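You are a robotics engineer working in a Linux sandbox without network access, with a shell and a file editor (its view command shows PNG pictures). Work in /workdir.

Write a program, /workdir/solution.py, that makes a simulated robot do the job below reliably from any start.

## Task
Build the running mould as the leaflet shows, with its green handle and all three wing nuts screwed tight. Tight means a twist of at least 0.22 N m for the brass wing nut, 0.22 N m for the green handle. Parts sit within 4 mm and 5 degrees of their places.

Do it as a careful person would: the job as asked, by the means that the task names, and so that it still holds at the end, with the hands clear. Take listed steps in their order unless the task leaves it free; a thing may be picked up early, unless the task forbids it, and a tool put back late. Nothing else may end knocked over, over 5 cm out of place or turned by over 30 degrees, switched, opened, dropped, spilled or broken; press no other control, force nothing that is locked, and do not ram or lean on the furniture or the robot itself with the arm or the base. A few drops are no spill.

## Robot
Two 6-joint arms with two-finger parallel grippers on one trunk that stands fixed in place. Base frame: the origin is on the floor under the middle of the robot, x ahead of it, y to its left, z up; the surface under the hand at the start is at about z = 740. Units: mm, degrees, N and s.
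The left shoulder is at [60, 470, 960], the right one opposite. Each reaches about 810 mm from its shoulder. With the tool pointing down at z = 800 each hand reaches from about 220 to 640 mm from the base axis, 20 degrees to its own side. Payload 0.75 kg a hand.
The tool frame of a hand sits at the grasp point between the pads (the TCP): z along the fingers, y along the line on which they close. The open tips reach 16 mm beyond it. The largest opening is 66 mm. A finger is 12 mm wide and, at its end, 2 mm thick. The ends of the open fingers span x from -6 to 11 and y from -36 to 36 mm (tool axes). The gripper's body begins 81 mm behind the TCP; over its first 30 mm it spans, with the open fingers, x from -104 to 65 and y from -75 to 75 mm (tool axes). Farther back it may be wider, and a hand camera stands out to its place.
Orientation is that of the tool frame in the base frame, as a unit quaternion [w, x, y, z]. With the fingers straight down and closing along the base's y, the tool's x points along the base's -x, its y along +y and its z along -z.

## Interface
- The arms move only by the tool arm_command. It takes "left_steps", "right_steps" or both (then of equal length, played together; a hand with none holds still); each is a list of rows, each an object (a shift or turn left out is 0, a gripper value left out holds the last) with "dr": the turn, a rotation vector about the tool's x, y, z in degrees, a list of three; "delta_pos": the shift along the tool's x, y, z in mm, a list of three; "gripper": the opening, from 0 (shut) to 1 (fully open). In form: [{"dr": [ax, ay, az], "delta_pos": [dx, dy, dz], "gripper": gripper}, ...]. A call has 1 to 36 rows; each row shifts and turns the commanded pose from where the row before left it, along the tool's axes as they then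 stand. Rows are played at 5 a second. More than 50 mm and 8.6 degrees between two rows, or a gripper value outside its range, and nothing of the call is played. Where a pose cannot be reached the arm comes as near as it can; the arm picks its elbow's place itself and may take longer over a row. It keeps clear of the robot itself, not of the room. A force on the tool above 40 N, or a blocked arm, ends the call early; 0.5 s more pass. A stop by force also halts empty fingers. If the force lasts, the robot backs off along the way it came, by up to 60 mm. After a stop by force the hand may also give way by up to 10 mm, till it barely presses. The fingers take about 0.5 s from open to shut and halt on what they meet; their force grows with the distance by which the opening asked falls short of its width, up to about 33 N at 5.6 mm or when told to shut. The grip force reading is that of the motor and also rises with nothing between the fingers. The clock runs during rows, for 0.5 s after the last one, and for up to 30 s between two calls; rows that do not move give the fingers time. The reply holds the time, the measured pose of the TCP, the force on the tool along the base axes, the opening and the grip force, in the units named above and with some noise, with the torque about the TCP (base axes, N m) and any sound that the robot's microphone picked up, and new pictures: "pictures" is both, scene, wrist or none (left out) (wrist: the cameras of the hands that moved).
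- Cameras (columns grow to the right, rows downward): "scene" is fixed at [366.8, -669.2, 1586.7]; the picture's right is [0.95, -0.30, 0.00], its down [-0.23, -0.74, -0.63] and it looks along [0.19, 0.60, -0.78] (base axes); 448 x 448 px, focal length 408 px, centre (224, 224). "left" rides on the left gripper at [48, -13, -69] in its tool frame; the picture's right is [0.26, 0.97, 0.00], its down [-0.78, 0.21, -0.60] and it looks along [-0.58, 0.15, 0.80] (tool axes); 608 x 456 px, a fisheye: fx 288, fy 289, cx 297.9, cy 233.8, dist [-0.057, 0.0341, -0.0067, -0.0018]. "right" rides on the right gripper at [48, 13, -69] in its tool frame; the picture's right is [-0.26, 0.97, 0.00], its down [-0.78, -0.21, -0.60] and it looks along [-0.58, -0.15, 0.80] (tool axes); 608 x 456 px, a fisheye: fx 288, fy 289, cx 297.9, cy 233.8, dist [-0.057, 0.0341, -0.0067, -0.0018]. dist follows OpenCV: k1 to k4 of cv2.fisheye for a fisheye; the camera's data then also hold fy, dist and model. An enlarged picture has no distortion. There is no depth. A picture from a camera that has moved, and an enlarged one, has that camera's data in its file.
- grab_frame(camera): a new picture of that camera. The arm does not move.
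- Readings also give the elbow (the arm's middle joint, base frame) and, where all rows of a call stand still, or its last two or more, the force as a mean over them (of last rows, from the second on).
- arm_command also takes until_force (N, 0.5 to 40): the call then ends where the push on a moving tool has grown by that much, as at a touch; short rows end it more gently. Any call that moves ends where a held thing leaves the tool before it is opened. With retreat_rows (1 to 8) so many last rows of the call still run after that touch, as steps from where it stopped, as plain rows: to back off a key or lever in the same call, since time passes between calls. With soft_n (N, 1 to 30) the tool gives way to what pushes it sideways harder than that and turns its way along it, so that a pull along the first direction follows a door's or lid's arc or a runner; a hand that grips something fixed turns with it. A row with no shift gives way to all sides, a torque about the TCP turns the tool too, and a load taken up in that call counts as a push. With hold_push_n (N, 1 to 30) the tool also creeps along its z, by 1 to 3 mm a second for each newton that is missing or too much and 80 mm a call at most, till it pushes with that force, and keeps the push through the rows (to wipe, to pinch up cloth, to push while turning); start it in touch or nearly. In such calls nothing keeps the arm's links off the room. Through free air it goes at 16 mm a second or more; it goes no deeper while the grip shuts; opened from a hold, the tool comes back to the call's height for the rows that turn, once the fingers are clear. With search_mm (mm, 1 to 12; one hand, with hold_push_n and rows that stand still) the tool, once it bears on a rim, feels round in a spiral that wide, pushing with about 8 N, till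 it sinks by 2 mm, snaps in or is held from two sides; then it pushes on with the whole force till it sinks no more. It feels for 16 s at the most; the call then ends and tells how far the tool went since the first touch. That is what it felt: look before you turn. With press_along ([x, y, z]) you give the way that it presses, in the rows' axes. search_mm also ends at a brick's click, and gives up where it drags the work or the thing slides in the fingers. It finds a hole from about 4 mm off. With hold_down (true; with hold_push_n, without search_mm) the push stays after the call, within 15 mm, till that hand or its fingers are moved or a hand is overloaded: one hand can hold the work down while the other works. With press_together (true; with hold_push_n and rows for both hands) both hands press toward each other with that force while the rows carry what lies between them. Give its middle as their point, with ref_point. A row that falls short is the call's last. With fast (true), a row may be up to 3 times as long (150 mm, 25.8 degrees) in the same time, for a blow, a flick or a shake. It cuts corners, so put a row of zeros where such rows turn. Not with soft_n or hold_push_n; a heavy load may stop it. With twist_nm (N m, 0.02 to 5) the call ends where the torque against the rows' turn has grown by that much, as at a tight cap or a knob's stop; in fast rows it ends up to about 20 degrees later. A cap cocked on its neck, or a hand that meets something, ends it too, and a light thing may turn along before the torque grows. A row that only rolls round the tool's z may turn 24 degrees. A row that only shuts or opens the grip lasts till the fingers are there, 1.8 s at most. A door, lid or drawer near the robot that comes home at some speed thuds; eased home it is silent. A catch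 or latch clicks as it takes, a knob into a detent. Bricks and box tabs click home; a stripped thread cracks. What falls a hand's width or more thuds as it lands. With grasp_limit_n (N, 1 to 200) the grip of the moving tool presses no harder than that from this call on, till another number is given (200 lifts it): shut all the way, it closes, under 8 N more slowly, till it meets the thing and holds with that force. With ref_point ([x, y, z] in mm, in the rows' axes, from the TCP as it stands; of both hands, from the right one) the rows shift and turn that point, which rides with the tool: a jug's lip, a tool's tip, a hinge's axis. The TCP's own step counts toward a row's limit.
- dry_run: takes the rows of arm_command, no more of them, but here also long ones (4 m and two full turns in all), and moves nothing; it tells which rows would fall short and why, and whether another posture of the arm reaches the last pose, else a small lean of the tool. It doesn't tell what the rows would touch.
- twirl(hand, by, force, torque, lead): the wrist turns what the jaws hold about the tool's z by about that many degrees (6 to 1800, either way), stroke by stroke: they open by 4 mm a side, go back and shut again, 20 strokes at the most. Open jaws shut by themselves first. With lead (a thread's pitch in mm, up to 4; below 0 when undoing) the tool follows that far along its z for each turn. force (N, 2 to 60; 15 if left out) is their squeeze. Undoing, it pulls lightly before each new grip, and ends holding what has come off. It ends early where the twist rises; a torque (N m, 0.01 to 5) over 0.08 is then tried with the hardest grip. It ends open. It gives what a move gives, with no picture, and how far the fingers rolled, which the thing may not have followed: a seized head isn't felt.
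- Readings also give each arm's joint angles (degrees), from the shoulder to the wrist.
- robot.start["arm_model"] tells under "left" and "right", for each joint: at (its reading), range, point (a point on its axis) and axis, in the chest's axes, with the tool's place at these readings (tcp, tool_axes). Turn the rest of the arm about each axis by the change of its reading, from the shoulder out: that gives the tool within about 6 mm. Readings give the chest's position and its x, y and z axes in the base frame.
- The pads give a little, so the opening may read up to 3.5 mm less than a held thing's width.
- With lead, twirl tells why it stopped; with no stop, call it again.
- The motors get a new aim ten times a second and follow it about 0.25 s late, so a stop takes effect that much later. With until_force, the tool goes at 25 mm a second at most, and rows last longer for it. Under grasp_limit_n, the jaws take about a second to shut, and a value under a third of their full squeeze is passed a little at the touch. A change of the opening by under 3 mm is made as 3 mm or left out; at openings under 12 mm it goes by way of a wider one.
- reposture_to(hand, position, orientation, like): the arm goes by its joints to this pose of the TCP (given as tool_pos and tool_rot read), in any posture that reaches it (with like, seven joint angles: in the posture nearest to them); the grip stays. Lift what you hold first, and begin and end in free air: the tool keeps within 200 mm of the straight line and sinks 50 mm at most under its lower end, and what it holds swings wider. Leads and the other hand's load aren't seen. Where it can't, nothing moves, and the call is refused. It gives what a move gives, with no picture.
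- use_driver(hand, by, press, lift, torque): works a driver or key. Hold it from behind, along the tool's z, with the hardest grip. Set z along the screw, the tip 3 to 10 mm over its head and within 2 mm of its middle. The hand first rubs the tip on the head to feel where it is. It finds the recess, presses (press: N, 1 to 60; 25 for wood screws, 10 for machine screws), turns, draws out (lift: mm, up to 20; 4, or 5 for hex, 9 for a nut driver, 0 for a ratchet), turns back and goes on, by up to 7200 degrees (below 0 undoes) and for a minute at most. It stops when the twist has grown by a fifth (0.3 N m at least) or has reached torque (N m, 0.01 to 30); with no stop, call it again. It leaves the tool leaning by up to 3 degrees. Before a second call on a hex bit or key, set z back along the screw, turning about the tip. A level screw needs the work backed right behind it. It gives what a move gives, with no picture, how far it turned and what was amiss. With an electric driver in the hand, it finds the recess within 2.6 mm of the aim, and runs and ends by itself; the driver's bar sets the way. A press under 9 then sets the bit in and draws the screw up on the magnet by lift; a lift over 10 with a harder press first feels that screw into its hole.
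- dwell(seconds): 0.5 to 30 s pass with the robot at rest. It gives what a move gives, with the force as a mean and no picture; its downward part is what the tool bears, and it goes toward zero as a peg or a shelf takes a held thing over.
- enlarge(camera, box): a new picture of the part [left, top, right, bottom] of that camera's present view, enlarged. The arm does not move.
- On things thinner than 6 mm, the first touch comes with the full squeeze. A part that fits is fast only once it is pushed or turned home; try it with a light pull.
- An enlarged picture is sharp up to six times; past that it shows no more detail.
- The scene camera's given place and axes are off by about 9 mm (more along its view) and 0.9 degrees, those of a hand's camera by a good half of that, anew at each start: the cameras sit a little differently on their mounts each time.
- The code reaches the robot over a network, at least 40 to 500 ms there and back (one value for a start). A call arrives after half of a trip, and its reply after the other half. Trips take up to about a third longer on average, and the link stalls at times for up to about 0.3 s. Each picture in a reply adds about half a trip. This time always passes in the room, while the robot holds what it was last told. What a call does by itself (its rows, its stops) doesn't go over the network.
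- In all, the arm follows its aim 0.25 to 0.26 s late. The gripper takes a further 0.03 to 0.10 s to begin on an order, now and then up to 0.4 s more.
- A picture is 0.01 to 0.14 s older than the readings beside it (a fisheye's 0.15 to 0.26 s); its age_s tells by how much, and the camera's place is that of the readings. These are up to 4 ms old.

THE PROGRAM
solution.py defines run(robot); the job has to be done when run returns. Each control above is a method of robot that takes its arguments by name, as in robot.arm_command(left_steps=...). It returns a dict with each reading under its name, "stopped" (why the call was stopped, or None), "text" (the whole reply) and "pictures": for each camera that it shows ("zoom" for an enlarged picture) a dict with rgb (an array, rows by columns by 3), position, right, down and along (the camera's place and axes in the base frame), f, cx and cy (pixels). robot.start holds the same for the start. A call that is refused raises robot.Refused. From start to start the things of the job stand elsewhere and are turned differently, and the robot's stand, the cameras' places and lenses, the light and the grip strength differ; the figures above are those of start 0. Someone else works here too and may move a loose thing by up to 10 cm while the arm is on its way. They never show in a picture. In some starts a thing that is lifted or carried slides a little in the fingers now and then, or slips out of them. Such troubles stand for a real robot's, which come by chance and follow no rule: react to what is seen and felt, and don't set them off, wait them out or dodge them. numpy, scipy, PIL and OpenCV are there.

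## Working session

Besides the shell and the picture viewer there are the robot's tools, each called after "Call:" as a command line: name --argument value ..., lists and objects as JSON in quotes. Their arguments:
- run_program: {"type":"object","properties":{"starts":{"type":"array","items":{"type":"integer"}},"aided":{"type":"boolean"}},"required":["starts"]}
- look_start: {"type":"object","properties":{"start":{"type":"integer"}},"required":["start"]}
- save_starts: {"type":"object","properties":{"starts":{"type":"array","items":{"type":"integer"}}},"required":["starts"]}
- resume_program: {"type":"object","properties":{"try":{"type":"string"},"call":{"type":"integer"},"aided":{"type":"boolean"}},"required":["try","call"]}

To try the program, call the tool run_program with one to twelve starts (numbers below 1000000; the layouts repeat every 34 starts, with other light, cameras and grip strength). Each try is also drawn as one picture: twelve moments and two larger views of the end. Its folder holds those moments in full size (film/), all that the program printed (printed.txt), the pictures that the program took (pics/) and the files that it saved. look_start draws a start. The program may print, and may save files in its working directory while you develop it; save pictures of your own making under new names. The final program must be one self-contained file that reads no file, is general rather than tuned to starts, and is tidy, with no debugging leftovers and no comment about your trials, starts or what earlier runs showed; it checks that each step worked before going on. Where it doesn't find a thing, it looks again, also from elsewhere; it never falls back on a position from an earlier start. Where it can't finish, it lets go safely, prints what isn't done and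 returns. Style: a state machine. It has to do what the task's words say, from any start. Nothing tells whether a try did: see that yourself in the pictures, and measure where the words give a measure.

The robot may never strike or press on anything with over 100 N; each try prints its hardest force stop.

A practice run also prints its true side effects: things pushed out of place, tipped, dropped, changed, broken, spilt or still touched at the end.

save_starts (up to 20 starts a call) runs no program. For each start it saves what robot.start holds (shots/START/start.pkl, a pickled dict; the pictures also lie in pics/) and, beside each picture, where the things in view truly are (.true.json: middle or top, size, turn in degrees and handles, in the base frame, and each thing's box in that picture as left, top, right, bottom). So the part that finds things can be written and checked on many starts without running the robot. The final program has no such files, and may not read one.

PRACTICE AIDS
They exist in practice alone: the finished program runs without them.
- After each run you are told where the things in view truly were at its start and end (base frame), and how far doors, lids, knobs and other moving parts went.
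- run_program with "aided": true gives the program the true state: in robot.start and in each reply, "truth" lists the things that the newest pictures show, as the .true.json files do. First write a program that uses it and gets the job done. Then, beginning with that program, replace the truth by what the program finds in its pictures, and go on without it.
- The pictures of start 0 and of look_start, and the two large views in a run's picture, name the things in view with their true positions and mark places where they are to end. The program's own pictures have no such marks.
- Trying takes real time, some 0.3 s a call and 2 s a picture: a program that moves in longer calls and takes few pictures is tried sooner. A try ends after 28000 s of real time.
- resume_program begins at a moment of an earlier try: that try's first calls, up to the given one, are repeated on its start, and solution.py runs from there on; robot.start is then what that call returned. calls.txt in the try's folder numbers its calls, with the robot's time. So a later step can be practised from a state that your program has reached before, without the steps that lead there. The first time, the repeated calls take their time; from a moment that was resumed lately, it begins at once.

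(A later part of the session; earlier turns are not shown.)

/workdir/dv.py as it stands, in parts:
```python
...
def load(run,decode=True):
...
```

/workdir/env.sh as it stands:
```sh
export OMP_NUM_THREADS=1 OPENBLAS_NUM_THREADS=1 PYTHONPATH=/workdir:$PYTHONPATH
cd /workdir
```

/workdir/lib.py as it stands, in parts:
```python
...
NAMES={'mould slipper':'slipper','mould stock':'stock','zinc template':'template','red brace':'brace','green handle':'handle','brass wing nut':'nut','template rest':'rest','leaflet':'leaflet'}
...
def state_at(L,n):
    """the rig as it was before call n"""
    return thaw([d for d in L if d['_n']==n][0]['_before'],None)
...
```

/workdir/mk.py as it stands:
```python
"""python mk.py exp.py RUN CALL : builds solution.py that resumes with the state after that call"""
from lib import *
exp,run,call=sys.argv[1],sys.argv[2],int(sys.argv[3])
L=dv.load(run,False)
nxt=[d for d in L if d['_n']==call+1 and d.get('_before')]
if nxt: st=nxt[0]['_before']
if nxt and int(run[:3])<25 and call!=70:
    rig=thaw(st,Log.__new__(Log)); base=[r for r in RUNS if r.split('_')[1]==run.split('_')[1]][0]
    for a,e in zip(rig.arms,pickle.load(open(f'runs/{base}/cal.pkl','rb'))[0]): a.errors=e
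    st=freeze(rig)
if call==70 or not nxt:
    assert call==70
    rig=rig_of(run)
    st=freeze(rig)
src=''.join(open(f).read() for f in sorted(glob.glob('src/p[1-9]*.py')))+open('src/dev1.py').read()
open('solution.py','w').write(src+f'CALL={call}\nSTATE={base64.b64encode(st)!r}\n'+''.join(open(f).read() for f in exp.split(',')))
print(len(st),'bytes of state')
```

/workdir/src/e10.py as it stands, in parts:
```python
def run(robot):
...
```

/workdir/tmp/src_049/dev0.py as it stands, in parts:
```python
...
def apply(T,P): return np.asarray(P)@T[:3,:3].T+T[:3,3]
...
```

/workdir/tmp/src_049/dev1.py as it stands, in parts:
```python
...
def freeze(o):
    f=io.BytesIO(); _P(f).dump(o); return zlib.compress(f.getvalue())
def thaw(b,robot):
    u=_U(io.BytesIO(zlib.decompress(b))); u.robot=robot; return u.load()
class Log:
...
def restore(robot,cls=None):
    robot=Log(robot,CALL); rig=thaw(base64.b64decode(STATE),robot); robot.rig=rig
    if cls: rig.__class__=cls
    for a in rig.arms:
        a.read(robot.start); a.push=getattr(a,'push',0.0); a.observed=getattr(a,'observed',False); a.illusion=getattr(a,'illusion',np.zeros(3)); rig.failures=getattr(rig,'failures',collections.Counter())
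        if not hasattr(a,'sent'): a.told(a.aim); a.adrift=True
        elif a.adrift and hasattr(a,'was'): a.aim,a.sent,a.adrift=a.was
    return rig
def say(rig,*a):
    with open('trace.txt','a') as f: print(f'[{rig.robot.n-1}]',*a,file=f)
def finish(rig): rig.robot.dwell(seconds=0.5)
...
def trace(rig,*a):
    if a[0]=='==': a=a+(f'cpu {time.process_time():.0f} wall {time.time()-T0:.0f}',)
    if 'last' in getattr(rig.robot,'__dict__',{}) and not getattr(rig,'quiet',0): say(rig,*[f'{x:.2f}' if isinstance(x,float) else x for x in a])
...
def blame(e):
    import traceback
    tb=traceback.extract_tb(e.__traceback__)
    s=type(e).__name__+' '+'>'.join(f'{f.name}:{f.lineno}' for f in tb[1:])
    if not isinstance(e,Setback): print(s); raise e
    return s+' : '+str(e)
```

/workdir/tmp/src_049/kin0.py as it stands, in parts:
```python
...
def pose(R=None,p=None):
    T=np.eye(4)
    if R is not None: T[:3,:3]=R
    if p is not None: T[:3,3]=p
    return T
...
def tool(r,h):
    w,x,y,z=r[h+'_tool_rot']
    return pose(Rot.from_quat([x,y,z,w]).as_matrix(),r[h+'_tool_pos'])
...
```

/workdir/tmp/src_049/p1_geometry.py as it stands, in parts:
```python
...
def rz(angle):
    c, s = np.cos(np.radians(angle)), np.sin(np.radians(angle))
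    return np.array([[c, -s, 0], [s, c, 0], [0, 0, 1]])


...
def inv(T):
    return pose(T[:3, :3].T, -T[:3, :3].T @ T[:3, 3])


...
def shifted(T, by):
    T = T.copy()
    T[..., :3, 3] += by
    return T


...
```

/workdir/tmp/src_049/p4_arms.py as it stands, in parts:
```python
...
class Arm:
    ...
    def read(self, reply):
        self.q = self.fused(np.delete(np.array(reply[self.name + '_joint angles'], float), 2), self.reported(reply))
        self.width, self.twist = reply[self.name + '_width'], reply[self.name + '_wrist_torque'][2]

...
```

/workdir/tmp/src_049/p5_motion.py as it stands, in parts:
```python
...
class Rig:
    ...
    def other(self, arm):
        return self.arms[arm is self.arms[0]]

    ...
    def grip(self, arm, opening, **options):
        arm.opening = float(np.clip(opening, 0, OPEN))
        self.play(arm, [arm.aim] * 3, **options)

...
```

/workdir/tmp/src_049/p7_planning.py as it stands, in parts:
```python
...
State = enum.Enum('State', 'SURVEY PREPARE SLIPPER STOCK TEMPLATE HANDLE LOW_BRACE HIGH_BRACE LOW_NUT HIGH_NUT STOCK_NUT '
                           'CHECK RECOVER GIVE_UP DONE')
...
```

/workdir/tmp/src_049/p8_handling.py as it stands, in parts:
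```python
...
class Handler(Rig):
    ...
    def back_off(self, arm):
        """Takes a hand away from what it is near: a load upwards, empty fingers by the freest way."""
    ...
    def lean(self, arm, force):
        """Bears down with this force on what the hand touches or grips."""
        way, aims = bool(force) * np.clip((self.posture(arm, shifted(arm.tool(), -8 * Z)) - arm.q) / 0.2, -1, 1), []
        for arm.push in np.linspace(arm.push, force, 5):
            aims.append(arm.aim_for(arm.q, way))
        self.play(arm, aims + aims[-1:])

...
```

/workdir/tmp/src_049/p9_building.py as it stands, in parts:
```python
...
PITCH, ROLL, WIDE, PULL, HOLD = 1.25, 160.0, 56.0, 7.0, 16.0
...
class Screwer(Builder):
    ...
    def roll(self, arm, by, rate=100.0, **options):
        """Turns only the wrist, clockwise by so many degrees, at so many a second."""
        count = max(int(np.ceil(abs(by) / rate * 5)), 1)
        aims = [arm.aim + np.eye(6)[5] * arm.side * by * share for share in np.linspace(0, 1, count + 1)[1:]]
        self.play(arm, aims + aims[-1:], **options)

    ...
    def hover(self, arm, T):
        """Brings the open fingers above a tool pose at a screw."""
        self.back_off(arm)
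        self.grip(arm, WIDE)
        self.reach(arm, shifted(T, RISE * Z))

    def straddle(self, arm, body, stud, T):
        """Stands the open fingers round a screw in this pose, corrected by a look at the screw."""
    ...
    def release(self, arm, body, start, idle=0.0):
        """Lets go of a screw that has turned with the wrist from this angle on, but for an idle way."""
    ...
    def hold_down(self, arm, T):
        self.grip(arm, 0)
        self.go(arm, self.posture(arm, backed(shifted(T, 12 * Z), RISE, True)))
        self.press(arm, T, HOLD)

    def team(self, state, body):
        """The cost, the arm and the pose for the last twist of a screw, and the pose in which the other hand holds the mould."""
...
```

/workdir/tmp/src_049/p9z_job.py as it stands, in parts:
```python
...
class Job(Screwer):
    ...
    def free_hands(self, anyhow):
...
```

```bash
. /workdir/env.sh; cd /workdir; cat runs/051_start42/trace.txt | cut -c1-300 | tail; cat src/dev1.py; cat src/p5_motion.py
```

```text
[588] Setback hover:2419>reach:1906>go:1013>route:1007 : no free way for the left arm
import pickle, time, io, base64, zlib
np.set_printoptions(precision=2,suppress=True,linewidth=170)
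class _P(pickle.Pickler):
    def persistent_id(s,o):
        if isinstance(o,type) and globals().get(o.__name__) is o and o.__module__==Arm.__module__: return ('g',o.__name__)
        if isinstance(o,Log): return ('robot',0)
        if isinstance(o,(View,Exception)): return ('view',0)
        if isinstance(o,np.ndarray) and o.ndim==3 and o.dtype==np.uint8: return ('img',o.shape)
        if isinstance(o,Shape):
            for k,v in SHAPES.items():
                if v is o: return ('shape',k)
class _U(pickle.Unpickler):
    def persistent_load(s,p): return Exception if p[1] in ('Lost','Stuck') else globals()[p[1]] if p[0]=='g' else s.robot if p[0]=='robot' else None if p[0]=='view' else np.broadcast_to(np.uint8(0),p[1]) if p[0]=='img' else SHAPES[p[1]]
def freeze(o):
    f=io.BytesIO(); _P(f).dump(o); return zlib.compress(f.getvalue())
def thaw(b,robot):
    u=_U(io.BytesIO(zlib.decompress(b))); u.robot=robot; return u.load()
class Log:
    def __init__(s,robot,n=0):
        s.r=robot; s.n=n; s.Refused=robot.Refused; s.start=robot.start; s.rig=None; s.add('start',{},robot.start,None)
    def add(s,name,kw,r,state):
        d={k:v for k,v in r.items() if k not in('pictures','text')}; d['_before']=state
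        d['text']=r.get('text')
        d['pictures']={c:{k:(v if k!='rgb' else cv2.imencode('.png',v)[1]) for k,v in p.items()} for c,p in (r.get('pictures') or {}).items()}
        with open('log.pkl','ab') as f: pickle.dump((s.n,name,kw,d),f)
        s.n+=1; s.last=r
    def __getattr__(s,name):
        def f(**kw):
            state=freeze(s.rig) if s.rig else None
            r=getattr(s.r,name)(**kw); s.add(name,kw,r,state)
            for a in s.rig.arms if s.rig else []:
                if a.name+'_steps' in kw or kw.get('hand')==a.name: a.was=(a.aim,a.sent,bool(r.get('stopped')))
            return r
        return f
def restore(robot,cls=None):
    robot=Log(robot,CALL); rig=thaw(base64.b64decode(STATE),robot); robot.rig=rig
    if cls: rig.__class__=cls
    for a in rig.arms:
        a.read(robot.start); a.push=getattr(a,'push',0.0); a.observed=getattr(a,'observed',False); a.illusion=getattr(a,'illusion',np.zeros(3)); rig.failures=getattr(rig,'failures',collections.Counter())
        if not hasattr(a,'sent'): a.told(a.aim); a.adrift=True
        elif a.adrift and hasattr(a,'was'): a.aim,a.sent,a.adrift=a.was
    return rig
def say(rig,*a):
    with open('trace.txt','a') as f: print(f'[{rig.robot.n-1}]',*a,file=f)
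def finish(rig): rig.robot.dwell(seconds=0.5)
T0=time.time()
def trace(rig,*a):
    if a[0]=='==': a=a+(f'cpu {time.process_time():.0f} wall {time.time()-T0:.0f}',)
    if 'last' in getattr(rig.robot,'__dict__',{}) and not getattr(rig,'quiet',0): say(rig,*[f'{x:.2f}' if isinstance(x,float) else x for x in a])
def show(steps): return ' '.join(f"{s.arm.name[0]}{'SGDA'[s.kind]}({s.T[0,3]:.0f},{s.T[1,3]:.0f}|t{angle_between((s.T@s.grasp.T)[:3,2],-Z):.0f})" for s in steps)
def blame(e):
    import traceback
    tb=traceback.extract_tb(e.__traceback__)
    s=type(e).__name__+' '+'>'.join(f'{f.name}:{f.lineno}' for f in tb[1:])
    if not isinstance(e,Setback): print(s); raise e
    return s+' : '+str(e)
# ---------------------------------------------------------------- moving about

PARK = np.array([-30, -35, 120, 0, 90, 0.0])
SURVEY = np.array([[-13, -14, 129, -21, 51, -59], [-6, -12, 127, -20, 54, -106], [-5, 18, 94, -23, 56, -52],
                   [41, 24, 92, -63, 80, -106], [42, 43, 61, -53, 98, -128], [56, 45, 51, -42, 54, -128],
                   [33, 28, 76, -24, 52, -148], [36, 17, 106, 65, 56, 9], [55, 10, 99, -9, 79, 41],
                   [15, 17, 82, 6, 64, 149], [-12, 10, 108, 55, 35, 133]], float)
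FAR = 40.0
TRUNK = Body('trunk', Shape().block((0, 187), (-900, 900), (700, 847)).done(2000), np.eye(4))


class Setback(Exception):
    """A move that did not work; the state machine looks again and tries once more."""


class Stopped(Setback):
    """The robot has ended a move early."""


class Lost(Setback):
    """A part is not where it was taken to be."""

    def __init__(self, body, why):
        super().__init__(f'the {body.name} {why}')
        self.body = body


def separation(a, b):
    """How far two bodies are apart, up to FAR; below 0 where they meet."""
    least = FAR
    if norm(a.centre - b.centre) < a.shape.radius + b.shape.radius + FAR:
        for one, other in ((a, b), (b, a)):
            points = apply(inv(other.T) @ one.T, one.shape.skin)
            points = points[(np.abs(points - other.shape.centre) < other.shape.half + FAR).all(1)]
            if len(points):
                least = min(least, float(other.shape.distance(points).min()))
    return least


def limb_gap(limbs, body):
    if norm(limbs - body.centre).min() > body.shape.radius + LIMB + FAR:
        return FAR
    return float(body.shape.distance(apply(inv(body.T), limbs)).min() - LIMB)


def arm_gap(arm, q, moving, other, their_q):
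    """How near an arm and the bodies that move with it come to the other arm."""
    limbs, theirs, their_hand = arm.limbs(q), other.limbs(their_q), other.hand(other.tool(their_q))
    return min(norm(limbs[:, None] - theirs).min() - 2 * LIMB, limb_gap(limbs, their_hand),
               *(min(limb_gap(theirs, body), separation(body, their_hand)) for body in moving))


def room(arm, q, moving, bodies):
    """How near an arm and the bodies that move with it come to the robot's trunk and to these bodies on the bench."""
    limbs = arm.limbs(q)
    least = min(limbs[:, 2].min() - LIMB - BENCH, *(separation(part, TRUNK) for part in moving))
    for body in bodies:
        least = min(least, *(separation(part, body) for part in moving), limb_gap(limbs, body))
    return float(least)


def lowest(body):
    return float(apply(body.T, body.shape.corners)[:, 2].min() - BENCH)


class Rig:
    """Both arms and the things on the bench: moves that keep clear of them, and pictures."""

    def __init__(self, robot):
        self.robot = robot
        self.arms = [Arm(name, robot.start) for name in ('left', 'right')]
        self.bodies, self.reserved, self.bench = [], [], None
        self.failures = collections.Counter()
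        self.random = np.random.default_rng(0)

    def other(self, arm):
        return self.arms[arm is self.arms[0]]

    def others(self, *bodies):
        return [body for body in self.bodies if body not in bodies]

    def named(self, name):
        return [body for body in self.bodies if body.name == name]

    def call(self, control, **arguments):
        try:
            reply = getattr(self.robot, control)(**arguments)
        except self.robot.Refused as refusal:
            raise Setback(f'{control} was refused: {refusal}') from refusal
        if 'left_tool_pos' in reply:
            for arm in self.arms:
                arm.read(reply)
                if arm.load:
                    arm.load.T = arm.tool() @ arm.hold
        return reply

    def dropped(self, arm):
        """The setback of a load that has gone; till it is found, it is taken to lie right below."""
        body, arm.load = arm.load, None
        body.T = shifted(body.T, -lowest(body) * Z)
        return Lost(body, 'has slipped out of the fingers')

    def play(self, arm, aims, **options):
        """Sends the arm's aim through these joint angles, one row each. A stop makes both arms lose their aims."""
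        aims = [aim for a, b in zip([arm.aim] + aims, aims) for aim in arm.bridge(a, b)]
        for first in range(0, len(aims), 36):
            why = 'refused'
            try:
                reply = self.call('arm_command', **{arm.name + '_steps': [arm.row(aim) for aim in aims[first:first + 36]]}, **options)
                why = reply['stopped'] or 'out of reach' * ('out of reach' in reply['text'])
            finally:
                for each in self.arms if why else []:
                    each.push, each.adrift = 0.0, True
                    each.told(each.aim_for(each.q))
            if 'left the tool' in why:
                if arm.load:
                    raise self.dropped(arm)
                return
            if why:
                raise Stopped(f'the {arm.name} arm was stopped: {why}')

    def follow(self, arm, path, pace=1.0, relax=True):
        """Leads the readings through these postures, at this share of the full speed.

        Relaxed, the arm ends with no strain on its joints' friction, so that it stays where it is.
        """
        aims, start = [], arm.q
        for goal in path:
            count = int(np.ceil(arm.effort(start, goal) / pace))
            way = np.clip((goal - start) / 0.06, -1, 1)
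            shares = np.linspace(0, 1, max(count, 1) + 1)[1:]
            if goal is path[-1] and count > 1:
                shares = np.r_[shares[:-1], 1 - 0.45 / count, 1 - 0.12 / count, 1]
            aims += [arm.aim_for(q, way) for q in start + shares[:, None] * (goal - start)]
            start = goal
        self.play(arm, aims + aims[-1:] + [aims[-1], arm.aim_for(start)] * relax)

    def resume(self, arm):
        """Tells the arm its aim anew, as after a stop; it has to stand in free air."""
        arm.told(arm.aim_for(arm.q))
        self.call('reposture_to', hand=arm.name, position=arm.sent[:3, 3].tolist(), like=np.insert(arm.aim, 2, 0).tolist(),
                  orientation=Rotation.from_matrix(arm.sent[:3, :3]).as_quat()[[3, 0, 1, 2]].tolist())
        arm.adrift = False

    def posture(self, arm, T):
        q = arm.postures(T)
        if np.isnan(q).any():
            raise Setback(f'the {arm.name} arm cannot reach {T[:3, 3].round()}')
        return q

    def line(self, arm, T, speed=60.0):
        """Moves the tool straight to a pose at so many mm a second."""
        start = arm.tool()
        count = int(max(np.array(gap(start, T)) / [15, 6])) + 1
        path = [self.posture(arm, blend(start, T, share)) for share in np.linspace(0, 1, count + 1)[1:]]
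        if np.abs(np.diff([arm.q] + path, axis=0)).max() > 60:
            raise Setback(f'the {arm.name} wrist would have to flip')
        self.follow(arm, path, speed / 225)

    def settle(self, arm, T, within=0.8, tries=5, tips=circle(15, 3, 10)):
        """Corrects the aim till these points of the tool stand where they are at T; tells the miss."""
        goal = self.posture(arm, T)
        for attempt in range(tries + 1):
            miss = norm((apply(arm.tool(), tips) - apply(T, tips)) * [1, 1, 0.6]).max()
            if miss < within or attempt == tries:
                return miss
            self.follow(arm, [arm.spared(goal)], 0.2)

    def view(self, arm):
        picture = self.call('grab_frame', camera=arm.name)['pictures'][arm.name]
        view = View(picture, arm.camera(), [arm.hand(whole=False), self.other(arm).hand()])
        view.arm, view.q, view.width = arm, arm.q, arm.width
        return view

    def clearance(self, arm, q):
        """How near the arm and its load come to the bench, the things on it and the other arm."""
        T, other = arm.tool(q), self.other(arm)
        moving = [arm.hand(T)] + ([arm.load.at(T @ arm.hold)] if arm.load else [])
        return min(room(arm, q, moving, self.others(arm.load)), *map(lowest, moving), arm_gap(arm, q, moving, other, other.q))

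    def passable(self, arm, path, ends, margin):
        """Whether a path keeps the margin, or near its ends no less than they have."""
        counts = [int(3 * arm.effort(a, b)) + 2 for a, b in zip(path, path[1:])]
        steps = np.vstack([np.linspace(a, b, n)[1:] for a, b, n in zip(path, path[1:], counts)])
        if min((ry(q[1]) @ (UPPER_ARM + ry(q[2]) @ Z * FOREARM))[0] for q in steps) < OUTREACH - 20:
            return False
        for index in self.random.permutation(len(steps) - 1):
            needed = min(margin, ends[0] + 2 * index - 1, ends[1] + 2 * (len(steps) - index - 2) - 1)
            if self.clearance(arm, steps[index]) < needed:
                return False
        return True

    def route(self, arm, goal):
        """Postures that lead to the goal over and round everything."""
        ends = self.clearance(arm, arm.q), self.clearance(arm, goal)
        for margin in (30, 15):
            for attempt in range(40):
                rise = (0, 50, 100, 170)[attempt % 4]
                via = [arm.raised(arm.q, rise), arm.raised(goal, rise)] if rise else []
                if attempt >= 4:
                    middle = (arm.q + goal) / 2 + self.random.normal(size=6) * [10, 0, 0, 20, 20, 30]
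                    middle[1:3] += self.random.uniform(0, 0.8, 2) * (PARK - middle)[1:3]
                    via.insert(len(via) // 2, np.clip(middle, LIMITS[:, 0] + 10, LIMITS[:, 1] - 10))
                if self.passable(arm, [arm.q] + via + [goal], ends, margin):
                    return via + [goal]
        raise Setback(f'no free way for the {arm.name} arm')

    def go(self, arm, goal):
        if (arm.adrift or np.abs(arm.aim - arm.aim_for(arm.q)).max() > 1.3) and self.clearance(arm, arm.q) > 10:
            self.resume(arm)
        if np.abs(goal - arm.q).max() > 1.5:
            self.follow(arm, self.route(arm, goal), 0.7 if arm.load else 1.0)

    def grip(self, arm, opening, **options):
        arm.opening = float(np.clip(opening, 0, OPEN))
        self.play(arm, [arm.aim] * 3, **options)

    def survey(self, vary=0.0):
        """Pictures of the whole bench from high above it, in postures varied by so many degrees."""
        views = []
        for arm in self.arms:
            self.go(arm, PARK)
        for arm in [arm for arm in self.arms if not arm.load]:
            for q in SURVEY:
                self.follow(arm, [q + vary * self.random.uniform(-1, 1, 6) * [0.5, 0, 0, 1, 1, 2]])
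                self.play(arm, [arm.aim] * 2)
                views.append(self.view(arm))
            self.follow(arm, [PARK])
        return views
```

```bash
. /workdir/env.sh; cd /workdir; cat lib.py | head -60; timeout 200 python - <<'E'
from lib import *
L=dv.load('051_start42',False)
for d in L[-16:]:
    print(d['_n'],d['_name'],[k[0] for k in d['_kw'] if 'steps' in k],d.get('left_tool_pos'),d.get('right_tool_pos'),d.get('stopped'))
E
```

```text
import sys,pickle,glob,json,time
sys.path.insert(0,'/workdir')
import dv
for f in sorted(glob.glob('/workdir/src/p[1-9]*.py')): exec(compile(open(f).read(),f,'exec'))
def draw(v,bodies,col=(255,255,0),k=2,hide=None):
    im=cv2.resize(dv.bright(v.rgb),None,fx=k,fy=k,interpolation=cv2.INTER_CUBIC)
    for b in bodies:
        i,sh,e=edge_points(v,b,hide or bodies,5/k)
        for u in (v.project(apply(b.T,e[:,0]+sh[:,None]*(e[:,1]-e[:,0])))+0.5)*k-0.5: cv2.circle(im,tuple((u*8).round().astype(int)),4,col,-1,cv2.LINE_AA,3)
    return im
def survey_of(run):
    L=dv.load(run); arms={h:Arm(h,L[0]) for h in('left','right')}; E,VT=pickle.load(open(f'/workdir/runs/{run}/cal.pkl','rb'))
    for a,e in zip(arms.values(),E): a.errors=e
    V=[]
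    for d,(h,q,T) in zip([d for d in L if d['_name']=='grab_frame'],VT):
        a=arms[h]; v=View(d['pictures'][h],T,[a.hand(T@inv(a.eye()),66,False)]); v.arm,v.q,v.width=a,q,66; V.append(v)
    return list(arms.values()),V,L
NAMES={'mould slipper':'slipper','mould stock':'stock','zinc template':'template','red brace':'brace','green handle':'handle','brass wing nut':'nut','template rest':'rest','leaflet':'leaflet'}
def truth_of(L):
    out=[]
    for d in L:
        for t in d.get('truth') or []:
            if not any(t['name']==o['name'] and norm(np.subtract(t['centre'],o['centre']))<8 for o in out): out.append(t)
    return out
RUNS=sorted(r.split('/')[-1] for r in glob.glob('/workdir/runs/009_*')+glob.glob('/workdir/runs/010_*')+glob.glob('/workdir/runs/017_*')+glob.glob('/workdir/runs/018_*'))
RUNS.sort(key=lambda r:int(r.split('start')[1]))
exec(open('/workdir/src/dev1.py').read())
def state_at(L,n):
    """the rig as it was before call n"""
    return thaw([d for d in L if d['_n']==n][0]['_before'],None)
def view_at(L,n):
    d=[d for d in L if d['_n']==n][0]; rig=thaw(d['_before'],None); h=d['_kw']['camera']; arm=[a for a in rig.arms if a.name==h][0]
    if 'left_tool_pos' in d: arm.read(d)
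    if d['_name']=='grab_frame':
        p=d['pictures'][h]; q=arm.q; v=View(p,arm.camera(q),[arm.hand(arm.tool(q),whole=False),rig.other(arm).hand()])
    else:
        p=d['pictures']['zoom']; q=arm.q; v=View(p,arm.camera(q)@inv(arm.chain(q)[2]@arm.mount)@picture_pose(p),[arm.hand(arm.tool(q),whole=False),rig.other(arm).hand()])
    v.arm,v.q,v.width=arm,q,arm.width
    return v,rig
def rig_of(run):
    import os
    f=f'/workdir/tmp/rig_{run}.pkl'
    if not os.path.exists(f):
        A,V,L=survey_of(run); rig=Builder.__new__(Builder); rig.robot=Log.__new__(Log); rig.arms=A; rig.random=np.random.default_rng(0)
        rig.bodies=[Body(n,SHAPES[n],T) for n,T in pickle.load(open(f'/workdir/tmp/det_{run}.pkl','rb'))]
        rig.bench=bench_outline(V); rig.reserved=[]
        for a in A: a.read(L[70]); a.told(a.aim_for(a.q)); a.adrift=True
        open(f,'wb').write(freeze(rig))
    rig=thaw(open(f,'rb').read(),Log.__new__(Log)); rig.failures=collections.Counter()
    return rig
578 start [] [389.3, 49.6, 837.0] [423.4, -90.6, 833.9] None
579 arm_command ['l'] [389.6, 49.4, 837.4] [423.4, -90.6, 833.9] None
580 arm_command ['l'] [388.8, 50.6, 838.1] [423.4, -90.6, 833.9] None
581 arm_command ['l'] [388.2, 50.8, 837.2] [423.4, -90.6, 833.9] None
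582 arm_command ['r'] [388.5, 50.6, 837.4] [422.2, -91.6, 845.5] None
583 arm_command ['r'] [388.6, 50.5, 837.6] [428.6, -119.9, 864.4] None
584 arm_command ['l'] [387.6, 51.9, 837.3] [428.4, -120.1, 864.5] None
585 arm_command ['l'] [387.4, 52.5, 838.2] [428.4, -120.1, 864.5] None
586 arm_command ['l'] [387.0, 53.1, 838.8] [428.3, -120.2, 864.6] None
587 arm_command ['l'] [387.0, 53.1, 838.9] [428.3, -120.2, 864.6] None
588 arm_command ['r'] [387.2, 52.7, 839.3] [228.3, -565.4, 1068.8] None
589 arm_command ['l'] [386.8, 53.5, 840.0] [228.3, -565.3, 1068.8] None
590 arm_command ['l'] [386.9, 53.3, 840.4] [228.3, -565.3, 1068.9] None
591 arm_command ['l'] [386.6, 53.5, 840.7] [228.3, -565.2, 1068.9] None
592 arm_command ['l'] [386.4, 53.9, 840.7] [228.3, -565.2, 1068.9] None
593 dwell [] [386.3, 54.2, 840.6] [228.4, -565.2, 1068.9] None
```

```bash
. /workdir/env.sh; cd /workdir; python - <<'E'
s=open('mk.py').read()
s=s.replace("if nxt and int(run[:3])<25","""if nxt and nxt[0]['_name']=='arm_command':
    rig=thaw(st,Log.__new__(Log))
    for a in rig.arms:
        if a.name+'_steps' in nxt[0]['_kw'] and not a.was[2]: a.aim,a.sent=a.was[:2]
    st=freeze(rig)
if nxt and int(run[:3])<25""")
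open('mk.py','w').write(s)
E
python mk.py src/e10.py 049_start42 578
```

```text
6004 bytes of state
```

Call:
resume_program --try "049_start42" --call 578 --aided true

```text
start 42: the program ran to its end; ended at 1189 s after 202 calls; force stops 0; side effects: none; picture: runs/052_start42/film.png
truly, at the start (base frame, mm): mould slipper middle [429.0, 26.0, 791.0], turned -3.0 degrees; mould stock middle [406.0, 275.0, 791.0], turned -75.0 degrees; zinc template middle [578.0, 372.0, 752.0], turned -74.0 degrees; red brace middle [245.0, -174.0, 746.0], turned 73.0 degrees; red brace middle [425.0, -292.0, 746.0], turned -173.0 degrees; green handle middle [370.0, -456.0, 757.0], turned -171.0 degrees; brass wing nut middle [380.0, -174.0, 748.0], turned 20.0 degrees; brass wing nut middle [226.0, -388.0, 748.0], turned -108.0 degrees; brass wing nut middle [448.0, -368.0, 748.0], turned 110.0 degrees; template rest middle [385.0, 390.0, 781.0], turned -78.0 degrees
truly, at the end (base frame, mm): mould slipper middle [394.0, 47.0, 791.0], turned 90.0 degrees; mould stock middle [330.0, 46.0, 791.0], turned 90.0 degrees; zinc template middle [317.0, 47.0, 777.0], turned 90.0 degrees; red brace middle [536.0, -73.0, 746.0], turned -89.0 degrees; red brace middle [425.0, -292.0, 746.0], turned -173.0 degrees; green handle middle [386.0, 47.0, 834.0], turned -171.0 degrees; brass wing nut middle [380.0, -174.0, 748.0], turned 20.0 degrees; brass wing nut middle [226.0, -388.0, 748.0], turned -108.0 degrees; leaflet middle [759.0, 24.0, 873.0], turned -90.0 degrees; template rest middle [385.0, 390.0, 781.0], turned -78.0 degrees
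```

```bash
. /workdir/env.sh; cd /workdir; cat runs/052_start42/trace.txt | grep -Ev "track|sight|stroke" | cut -c1-330
```

```text
[590] pressing [0.82 0.42 0.24] 57.02
[598] grip 12 12 31.8 31.8 20.0 z -12.28168969454157 -12.181624606270702 tilt 0.13718892536740637 [0.48 0.2 ]
[608] 3/0.29/31.5/-13.3 7/0.29/31.5/-14.2 11/0.25/31.2/-14.9 15/0.26/31.2/-15.8 19/0.21/30.9/-16.0 23/0.31/30.9/-16.2 27/0.31/30.9/-16.4 31/0.25/30.9/-16.4 35/0.30/30.9/-16.8 39/0.30/30.9/-16.9 drift [ 2.    2.58 -4.7 ] 30.9
[616] grip 9 12 33.0 32.7 19.3 z -8.452675695319044 -8.831660081819336 tilt 0.596086578557466 [ 0.68 -0.01]
[624] 3/0.25/32.4/-9.8 7/0.33/32.4/-10.3 11/0.32/32.4/-10.8 15/0.29/32.1/-11.7 19/0.25/31.8/-11.9 23/0.29/31.8/-12.3 27/0.25/31.8/-12.7 31/0.30/31.8/-12.8 drift [ 1.09  3.28 -3.96] 31.8
[633] grip 7 12 34.5 34.5 20.2 z -6.5859540152416685 -6.520736479370157 tilt 0.2517425349477967 [-0.05  0.57]
[641] 3/0.35/34.2/-7.0 7/0.21/32.7/-9.0 11/0.25/32.7/-10.0 15/0.23/32.4/-10.1 19/0.10/32.1/-10.7 23/0.31/32.1/-11.3 27/0.35/32.1/-11.3 31/0.31/32.1/-11.6 drift [ 0.9   3.34 -5.05] 32.1
[652] grip 5 12 34.5 34.5 19.7 z -4.8776029055648 -4.789207077303331 tilt 0.253368290797728 [-0.29  0.84]
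[663] 3/0.30/34.2/-5.4 7/0.35/34.2/-5.4 11/0.38/34.5/-5.7 15/0.25/34.2/-6.6 19/0.14/33.0/-8.2 23/0.30/32.7/-9.0 27/0.32/32.7/-9.5 31/0.31/32.4/-9.9 36/0.15/32.4/-10.3 39/0.24/32.1/-10.8 43/0.35/32.1/-11.0 drift [ 0.84  2.57 -6.2 ] 32.1
[674] grip 9 4 32.4 32.4 20.1 z -10.667887610676985 -10.631100381387341 tilt 0.1808886657354201 [0.05 0.18]
[682] 3/0.30/32.1/-11.1 7/0.32/32.1/-11.7 11/0.33/32.1/-12.2 15/0.25/31.8/-12.5 19/0.27/31.8/-12.8 23/0.32/31.5/-13.1 27/0.31/31.5/-13.4 31/0.31/31.5/-13.5 drift [ 1.01  2.54 -2.9 ] 31.5
[693] grip 11 4 32.1 32.1 19.5 z -11.474387547207016 -11.44242381274671 tilt 0.29170480212418787 [-0.26  0.31]
[701] 3/0.24/31.8/-11.9 7/0.32/31.8/-12.3 11/0.35/31.8/-12.5 15/0.36/31.8/-13.0 19/0.28/31.5/-13.3 23/0.26/31.5/-13.5 27/0.33/31.5/-14.0 31/0.31/31.5/-14.1 drift [ 0.86  2.86 -2.66] 31.5
[712] grip 7 4 33.3 33.0 20.3 z -7.763598013512592 -8.427469584354753 tilt 0.5069649190204348 [0.82 0.76]
[719] 3/0.27/32.7/-8.9 7/0.31/32.7/-9.1 11/0.31/32.7/-9.2 15/0.33/32.7/-9.6 19/0.30/32.4/-10.1 23/0.26/32.4/-10.3 27/0.28/32.1/-10.8 drift [ 0.61  1.57 -2.39] 32.1
[728] grip 13 4 31.8 31.8 19.6 z -12.233065721879257 -12.301154847210228 tilt 0.2981899048803601 [-0.6   0.43]
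[738] 3/0.28/31.8/-12.8 7/0.27/31.5/-13.2 11/0.21/31.2/-13.6 15/0.31/31.5/-14.0 19/0.32/31.5/-14.4 23/0.28/31.2/-14.6 27/0.24/31.2/-14.9 31/0.25/30.9/-15.4 35/0.35/31.2/-15.4 39/0.32/31.2/-15.6 drift [ 0.85  2.08 -3.3 ] 31.2
[748] grip 0 12 34.5 34.5 20.0 z 0.0036343372875080604 0.0634269234212752 tilt 0.4684527294873806 [-0.49  0.84]
[755] 3/0.35/34.5/-0.1 7/0.27/34.2/-0.6 11/0.26/34.2/-1.0 15/0.33/34.2/-1.5 19/0.34/34.5/-1.7 23/0.33/34.5/-1.9 27/0.26/34.5/-2.1 drift [-0.18  0.35 -2.21] 34.5
[764] grip 8 12 33.0 32.7 18.7 z -8.376681550415014 -9.326081094274741 tilt 0.43544162219526356 [-0.58  0.21]
[773] 3/0.29/32.7/-10.0 7/0.21/32.4/-10.8 11/0.24/32.1/-11.3 15/0.31/31.8/-12.1 19/0.31/31.8/-12.5 23/0.27/31.8/-12.9 27/0.27/31.8/-13.2 31/0.27/31.5/-13.8 35/0.26/31.5/-14.0 drift [ 1.07  3.14 -4.66] 31.5
```

```bash
. /workdir/env.sh; cd /workdir; cat > t_y.py <<'E'
"""python t_y.py RUN.. : true handle turn against the reading"""
from lib import *
for run in sys.argv[1:]:
    L=dv.load(run,False); L={d['_n']:d for d in L}
    tr=open(f'runs/{run}/trace.txt').read().splitlines()
    a=([i for i,l in enumerate(tr) if '== HANDLE' in l]+[0])[0]; b=([i for i,l in enumerate(tr) if '== LOW' in l]+[len(tr)])[0]
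    ns=[int(l.split()[0].strip('[]')) for l in tr[a:b] if ' twist ' in l] or list(L)[10:]
    out=[]; last=None
    for n in ns:
        d=L[n]
        if d['_name']!='arm_command': continue
        h='left' if 'left_steps' in d['_kw'] else 'right'
        t={NAMES[x['name']]:x for x in d.get('truth') or []}
        m=abs(d[h+'_wrist_torque'][2])
        if 'handle' in t and 'slipper' in t and m>.17:
            y=t['handle']['yaw']-t['slipper']['yaw']
            if last is None: last=y
            out.append(f"{-((y-last+180)%360-180):.1f}/{m:.2f}")
    print(run,' '.join(out[:70]))
E
timeout 500 python t_y.py 049_start42 052_start42 049_start{36,39,44,45,46,49,51,52,53,54} 048_start25 | cut -c1-760
```

```text
049_start42 -0.0/0.27 3.0/0.27 3.0/0.29 4.0/0.33 4.0/0.33 4.0/0.26 4.0/0.33 4.0/0.28 4.0/0.30 5.0/0.26 5.0/0.43 5.0/0.22 6.0/0.33 6.0/0.33 6.0/0.27 6.0/0.21 6.0/0.28 6.0/0.25 6.0/0.34 6.0/0.34 6.0/0.23 6.0/0.26 6.0/0.21 6.0/0.30 6.0/0.27 6.0/0.21 6.0/0.27 6.0/0.34 7.0/0.32 7.0/0.27 7.0/0.29 7.0/0.25 7.0/0.32 7.0/0.32 7.0/0.29 7.0/0.24 7.0/0.30 7.0/0.25 7.0/0.27 7.0/0.26 7.0/0.31 7.0/0.24 7.0/0.31 7.0/0.23 7.0/0.31 7.0/0.32 8.0/0.29 8.0/0.26 8.0/0.31 8.0/0.29 8.0/0.25 8.0/0.23 8.0/0.27 8.0/0.32 8.0/0.35 8.0/0.28 8.0/0.29 8.0/0.33 8.0/0.20 8.0/0.29 8.0/0.29 8.0/0.25 8.0/0.27 9.0/0.23 9.0/0.36 9.0/0.31 9.0/0.31 9.0/0.30 9.0/0.34 9.0/0.40
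052_start42 -0.0/0.29 -0.0/0.29 -0.0/0.25 -0.0/0.26 -0.0/0.21 -0.0/0.31 -0.0/0.31 -0.0/0.25 -0.0/0.30 -0.0/0.30 -0.0/0.25 -0.0/0.33 -0.0/0.32 -0.0/0.29 -0.0/0.25 -0.0/0.29 -0.0/0.25 -0.0/0.30 1.0/0.35 1.0/0.21 1.0/0.25 1.0/0.23 1.0/0.31 1.0/0.35 1.0/0.31 1.0/0.30 1.0/0.35 1.0/0.38 1.0/0.25 1.0/0.30 1.0/0.32 1.0/0.31 1.0/0.24 2.0/0.35 2.0/0.30 2.0/0.32 2.0/0.33 2.0/0.25 2.0/0.27 2.0/0.32 2.0/0.31 2.0/0.31 2.0/0.24 2.0/0.32 2.0/0.35 2.0/0.36 2.0/0.28 2.0/0.26 2.0/0.33 2.0/0.31 3.0/0.27 5.0/0.31 7.0/0.31 8.0/0.33 8.0/0.30 8.0/0.26 8.0/0.28 8.0/0.28 8.0/0.27 8.0/0.21 8.0/0.31 9.0/0.32 9.0/0.28 9.0/0.24 9.0/0.25 9.0/0.35 9.0/0.32 9.0/0.35 9.0/0.27 9.0/0.26
049_start36 -0.0/0.23 9.0/0.49 13.0/0.62 5.0/0.38 9.0/0.50 12.0/0.61 16.0/0.71
049_start39 -0.0/0.18 -143.0/0.18 -133.0/0.36 -129.0/0.45 -127.0/0.51 -127.0/0.41 -127.0/0.35 -127.0/0.48 -125.0/0.53
049_start44 -0.0/0.23 9.0/0.54 13.0/0.54 16.0/0.77
049_start45 -0.0/0.40 2.0/0.37 2.0/0.35 2.0/0.37 3.0/0.46 3.0/0.45 4.0/0.43 4.0/0.44 4.0/0.39 4.0/0.41 4.0/0.47 5.0/0.55 5.0/0.44 5.0/0.37 5.0/0.49 5.0/0.56
049_start46 -0.0/0.31 4.0/0.45 7.0/0.51 11.0/0.74
049_start49 -0.0/0.41 3.0/0.55 7.0/0.60 10.0/0.82
049_start51 -0.0/0.19 9.0/0.40 10.0/0.38 10.0/0.36 11.0/0.43 12.0/0.48 13.0/0.51 13.0/0.45 13.0/0.41
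049_start52 -0.0/0.20 9.0/0.46 11.0/0.42 11.0/0.41 11.0/0.35 11.0/0.39 11.0/0.42 12.0/0.50 12.0/0.39 12.0/0.39 12.0/0.46 12.0/0.41 12.0/0.31 13.0/0.36 13.0/0.43 13.0/0.48 13.0/0.42 17.0/0.40 18.0/0.44 20.0/0.51 21.0/0.45 21.0/0.40 21.0/0.39 22.0/0.46 22.0/0.48 22.0/0.45 22.0/0.44 22.0/0.37 22.0/0.42 23.0/0.43 23.0/0.52 22.0/0.42 22.0/0.36 23.0/0.49 23.0/0.39 23.0/0.37 23.0/0.36 23.0/0.50 23.0/0.48 24.0/0.43 24.0/0.35
049_start53 -0.0/0.43 4.0/0.56 7.0/0.64 11.0/0.58 12.0/0.69
049_start54 -0.0/0.28 4.0/0.35 5.0/0.44 7.0/0.47 9.0/0.53 9.0/0.46 9.0/0.42 9.0/0.42
048_start25 -0.0/0.19 9.0/0.39 9.0/0.32 9.0/0.31 9.0/0.30 9.0/0.47 10.0/0.40 10.0/0.32 10.0/0.32 10.0/0.39 10.0/0.39 10.0/0.37 10.0/0.37 11.0/0.45 11.0/0.47 11.0/0.29 11.0/0.35 11.0/0.37 11.0/0.37 11.0/0.41 11.0/0.46 18.0/0.65 18.0/0.63 18.0/0.56 18.0/0.54 18.0/0.54 18.0/0.63 18.0/0.50 18.0/0.51 19.0/0.42 23.0/0.60 27.0/0.73 30.0/0.71 30.0/0.61 30.0/0.70 30.0/0.62 30.0/0.51 31.0/0.65 31.0/0.42 31.0/0.39 31.0/0.43 31.0/0.31 31.0/0.36 31.0/0.34 31.0/0.32 31.0/0.31 31.0/0.39 31.0/0.36 32.0/0.36 32.0/0.35 31.0/0.22 32.0/0.28 32.0/0.26 31.0/0.25 31.0/0.18 31.0/0.19 31.0/0.19 39.0/0.49
```

```bash
. /workdir/env.sh; cd /workdir; cat > src/e11.py <<'E'
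def run(robot):
    rig=restore(robot,Job); robot=rig.robot
    body=rig.parts[State.HANDLE]; state=State.HANDLE; stud='centre'
    [rig.back_off(a) for a in rig.arms]
    cost,arm,T,prop=rig.team(state,body); holder=rig.other(arm)
    T=shifted(T,12*Z)@pose(rz(50))
    def yaw():
        t={x['name']:x['yaw'] for x in robot.last.get('truth') or []}
        return t.get('green handle'),t.get('mould slipper')
    try:
        rig.hover(arm,T); rig.hold_down(holder,prop)
        for deeper,push,by,nm in ((0,3,-30,.3),(0,3,40,.22),(0,3,40,.26),(0,3,40,.3),(0,3,40,.35),(8,2,40,.35),(8,2,40,.45),(4,0,40,.4),(0,3,-40,.4),(8,2,-40,.5)):
            if not holder.push: rig.lean(holder,HOLD)
            rig.straddle(arm,body,stud,shifted(T,-deeper*Z))
            rig.grip(arm,0); rig.lean(arm,push); start=arm.q[5]; y0=yaw(); why=''; p0=arm.tool()[:3,3]
            try: rig.roll(arm,by,25,twist_nm=nm)
            except Stopped as s: why=str(s)
            say(rig,'try',deeper,push,by,nm,'rolled',round(arm.side*(arm.q[5]-start),1),'Mz',round(arm.twist,2),arm.width,y0,yaw(),arm.tool()[:3,3]-p0,why)
            rig.release(arm,body,start)
        rig.back_off(arm); rig.back_off(holder)
    except Setback as e:
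        say(rig,blame(e)); rig.free_hands(False)
    finish(rig)
E
python mk.py src/e11.py 049_start42 578
```

```text
6002 bytes of state
```

Call:
resume_program --try "049_start42" --call 578 --aided true

```text
start 42: the program ran to its end; ended at 1151 s after 134 calls; force stops 0; side effects: none; picture: runs/053_start42/film.png
truly, at the start (base frame, mm): mould slipper middle [429.0, 26.0, 791.0], turned -3.0 degrees; mould stock middle [406.0, 275.0, 791.0], turned -75.0 degrees; zinc template middle [578.0, 372.0, 752.0], turned -74.0 degrees; red brace middle [245.0, -174.0, 746.0], turned 73.0 degrees; red brace middle [425.0, -292.0, 746.0], turned -173.0 degrees; green handle middle [370.0, -456.0, 757.0], turned -171.0 degrees; brass wing nut middle [380.0, -174.0, 748.0], turned 20.0 degrees; brass wing nut middle [226.0, -388.0, 748.0], turned -108.0 degrees; brass wing nut middle [448.0, -368.0, 748.0], turned 110.0 degrees; template rest middle [385.0, 390.0, 781.0], turned -78.0 degrees
truly, at the end (base frame, mm): mould slipper middle [396.0, 50.0, 791.0], turned 90.0 degrees; mould stock middle [333.0, 50.0, 791.0], turned 91.0 degrees; zinc template middle [320.0, 50.0, 777.0], turned 90.0 degrees; red brace middle [536.0, -73.0, 746.0], turned -89.0 degrees; red brace middle [425.0, -292.0, 746.0], turned -173.0 degrees; green handle middle [388.0, 50.0, 834.0], turned -95.0 degrees; brass wing nut middle [380.0, -174.0, 748.0], turned 20.0 degrees; brass wing nut middle [226.0, -388.0, 748.0], turned -108.0 degrees; leaflet middle [759.0, 24.0, 873.0], turned -90.0 degrees; template rest middle [385.0, 390.0, 781.0], turned -78.0 degrees
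```

```bash
. /workdir/env.sh; cd /workdir; cat runs/053_start42/trace.txt | grep -Ev "track|sight|stroke" | cut -c1-260
```

```text
[590] pressing [2.09 0.59 0.24] 57.02
[602] try 0 3 -30 0.3 rolled -29.4 Mz -0.17 34.2 (-161.0, 90.0) (-144.0, 90.0) [-0.62  0.07 -0.99] 
[614] try 0 3 40 0.22 rolled 25.1 Mz -0.32 34.2 (-144.0, 90.0) (-159.0, 90.0) [1.76 0.78 0.01] the left arm was stopped: stopped in row 6 (left hand): the torque grew by the amount asked; the commanded pose is now the measured one
[626] try 0 3 40 0.26 rolled 38.4 Mz 0.29 34.5 (-158.0, 91.0) (-160.0, 91.0) [ 3.87  0.62 -1.62] 
[638] try 0 3 40 0.3 rolled 38.3 Mz 0.31 34.5 (-159.0, 90.0) (-160.0, 90.0) [ 1.47  0.74 -2.41] 
[650] try 0 3 40 0.35 rolled 38.2 Mz 0.36 34.5 (-160.0, 90.0) (-160.0, 90.0) [ 1.74  0.54 -2.66] 
[662] try 8 2 40 0.35 rolled 38.9 Mz 0.25 31.5 (-160.0, 90.0) (-160.0, 90.0) [ 1.7   1.23 -4.75] 
[674] try 8 2 40 0.45 rolled 38.6 Mz 0.23 31.5 (-159.0, 90.0) (-160.0, 90.0) [ 2.02  0.86 -4.34] 
[684] try 4 0 40 0.4 rolled 38.3 Mz 0.28 34.5 (-159.0, 90.0) (-160.0, 90.0) [ 0.47  0.2  -0.27] 
[693] try 0 3 -40 0.4 rolled -40.4 Mz -0.17 34.2 (-160.0, 90.0) (-132.0, 90.0) [ 0.1   0.23 -0.97] 
[705] try 8 2 -40 0.5 rolled -39.9 Mz -0.17 32.4 (-135.0, 90.0) (-95.0, 90.0) [-0.03 -0.02 -0.35] 
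```

```bash
. /workdir/env.sh; cd /workdir; cat > t_y2.py <<'E'
from lib import *
for run in sys.argv[1:]:
    try: tr=open(f'runs/{run}/trace.txt').read().splitlines()
    except: continue
    a=([i for i,l in enumerate(tr) if '== HANDLE' in l]+[None])[0]; b=([i for i,l in enumerate(tr) if '== LOW' in l]+[len(tr)])[0]
    if a is None: continue
    ns=[int(l.split()[0].strip('[]')) for l in tr[a:b] if ' twist ' in l]
    if not ns: continue
    L=dv.load(run,False); L={d['_n']:d for d in L}
    out=[]; last=None
    for n in ns:
        d=L[n]
        if d['_name']!='arm_command': continue
        h='left' if 'left_steps' in d['_kw'] else 'right'
        t={NAMES[x['name']]:x for x in d.get('truth') or []}
        m=abs(d[h+'_wrist_torque'][2])
        if m>.2:
            y=t['handle']['yaw']-t['slipper']['yaw'] if 'handle' in t and 'slipper' in t else np.nan
            if last is None: last=y; g=(d[h+'_grip_force'],d[h+'_width'])
            out.append(f"{-((y-last+180)%360-180):.0f}/{m:.2f}")
    print(run,h,g,' '.join(out[:22]))
E
timeout 560 python t_y2.py $(ls runs | grep -E "^04[1-6]") | cut -c1-260
```

```text
041_start3 right (31.8, 34.3) -0/0.22 10/0.38 13/0.47 17/0.62 20/0.66
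043_start1 left (33.3, 34.3) -0/0.33 4/0.40 7/0.49 11/0.66
043_start6 right (33.0, 34.3) -0/0.26 9/0.53 12/0.66
043_start9 left (33.1, 34.2) -0/0.45 3/0.51 3/0.47 4/0.52 5/0.57 6/0.62 9/0.73
045_start1 left (33.0, 34.1) -0/0.50 3/0.61 5/0.63 7/0.75
045_start14 left (32.9, 34.2) -0/0.31 7/0.52 7/0.45 8/0.55 8/0.47 9/0.64 10/0.62 11/0.53 11/0.51 11/0.51 14/0.48 18/0.56 19/0.61 22/0.77
045_start16 left (33.2, 34.0) -0/0.36 3/0.46 4/0.48 5/0.52 6/0.53 7/0.55 7/0.42 7/0.50 7/0.59 7/0.52
045_start4 left (32.8, 34.2) -0/0.21 10/0.44 13/0.53 22/0.52 26/0.63 28/0.67
046_start14 left (32.9, 34.2) -0/0.24 10/0.44 13/0.59 15/0.46 15/0.61 17/0.70
046_start21 right (25.3, 34.3) -0/0.41 2/0.44 3/0.43 3/0.39 3/0.37 3/0.39 3/0.41 4/0.41 4/0.33 4/0.36 4/0.40 4/0.45 4/0.39 5/0.32 5/0.40 5/0.42 5/0.43 5/0.36 5/0.31 5/0.32 5/0.42 6/0.39
046_start25 left (19.7, 34.6) -0/0.22 8/0.39 8/0.37 8/0.30 8/0.32 9/0.41 9/0.38 10/0.35 10/0.36 10/0.38 10/0.32 10/0.34 10/0.34 10/0.31 10/0.41 10/0.44 10/0.37 10/0.25 11/0.47 11/0.42 11/0.32 11/0.37
046_start28 right (33.2, 34.2) -0/0.38 4/0.45 8/0.60 9/0.54 11/0.73
046_start7 right (32.5, 34.3) -0/0.36 4/0.47 8/0.58 11/0.66
046_start9 left (33.3, 34.2) -0/0.22 9/0.38 12/0.43 12/0.51 15/0.52 15/0.60 16/0.66
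```

```bash
. /workdir/env.sh; cd /workdir; cat > t_y3.py <<'E'
from lib import *
for run in sys.argv[1:]:
    tr=open(f'runs/{run}/trace.txt').read().splitlines()
    a=([i for i,l in enumerate(tr) if '== HANDLE' in l]+[None])[0]; b=([i for i,l in enumerate(tr) if '== LOW' in l]+[len(tr)])[0]
    ns=[(int(l.split()[0].strip('[]')),float(l.split()[3])) for l in tr[a:b] if ' twist ' in l]
    n=[n for n,t in ns if t>.3][0]
    L=dv.load(run,False); rig=state_at(L,n); d=[d for d in L if d['_n']==n][0]
    h='left' if 'left_steps' in d['_kw'] else 'right'; arm=[x for x in rig.arms if x.name==h][0]; body=rig.parts[State.HANDLE]
    M=inv(arm.tool())@body.T
    print(run,h,d[h+'_width'],d[h+'_grip_force'],'knob in tool',apply(M,[0,0,27.]),'axis',M[:2,2]*57,'max',max(t for n,t in ns),'F',d[h+'_force'],'M',d[h+'_wrist_torque'])
E
timeout 500 python t_y3.py 049_start{36,44,46,49,53,39,42,45,51,52,54}; grep -n "PAD_X\|TIP\b" src/p[14]*.py | head; sed -n '/^def calibrate/,$p' src/p4_arms.py
```

```text
049_start36 left 32.8 32.8 knob in tool [ 0.13 -0.18  0.63] axis [0.11 0.17] max 0.71 F [-0.6, -1.3, 6.6] M [0.06, -0.05, 0.49]
049_start44 left 32.8 22.2 knob in tool [-0.39 -0.06  0.84] axis [0.09 0.03] max 0.77 F [2.7, -4.6, 9.4] M [0.23, 0.16, 0.54]
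049_start46 left 32.4 21.7 knob in tool [ 0.1  -0.65  0.69] axis [ 0.18 -0.03] max 0.74 F [-0.6, 0.1, 5.9] M [0.12, -0.06, 0.31]
049_start49 left 32.2 28.9 knob in tool [ 1.08 -0.1  -0.29] axis [-0.13  0.05] max 0.82 F [2.4, -3.2, 5.9] M [0.29, 0.17, 0.41]
049_start53 left 32.5 24.0 knob in tool [0.02 0.55 0.71] axis [ 0.31 -0.2 ] max 0.69 F [0.1, -1.7, 9.1] M [0.02, 0.19, 0.43]
049_start39 right 31.7 32.3 knob in tool [-0.73  1.4  -0.71] axis [-0.21  0.02] max 0.53 F [3.0, 1.2, 4.8] M [-0.1, 0.01, 0.36]
049_start42 left 31.2 19.8 knob in tool [ 0.83  0.19 -2.31] axis [-0.41  0.2 ] max 0.43 F [0.7, 0.5, 4.1] M [0.01, 0.07, 0.33]
049_start45 left 32.0 32.9 knob in tool [0.15 0.1  0.64] axis [-0.56  0.08] max 0.56 F [-1.4, 0.6, 5.0] M [-0.07, -0.16, 0.4]
049_start51 left 32.1 33.0 knob in tool [-0.99  0.68  1.6 ] axis [ 0.2  -0.12] max 0.51 F [0.6, -0.6, 4.5] M [-0.04, -0.08, 0.4]
049_start52 right 31.8 32.2 knob in tool [ 0.36 -0.05  0.2 ] axis [0.21 0.28] max 0.52 F [0.0, 0.1, 5.2] M [0.03, 0.04, 0.46]
049_start54 left 31.6 32.6 knob in tool [ 0.35 -0.17 -0.52] axis [ 0.01 -0.14] max 0.53 F [-1.4, 0.6, 3.6] M [-0.05, -0.01, 0.35]
src/p4_arms.py:9:OPEN, TIP, PAD_X, OUTREACH = 66.0, 16.0, 3.0, 70.0
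src/p4_arms.py:62:                   (-self.push / 9.81, apply(T, TIP * Z), 6)]
def calibrate(arms, views):
    """Finds the arms' errors from the bench's texture; tells whether the views then agree."""
    for reach in (52, 36, 12, 4):
        matches = matching_pixels(views, reach)
        if not matches:
            return False
        for width in (reach, reach / 2, reach / 4, 2, 1):
            misses = adjust(arms, views, matches, width)
    for view in views:
        view.blinds = [view.arm.hand(view.T @ inv(view.arm.eye()), view.width, False)]
    linked = {k for match in matches for k in match[:2]}
    return np.median(misses) < 0.5 and len(linked) > 0.7 * len(views)
```

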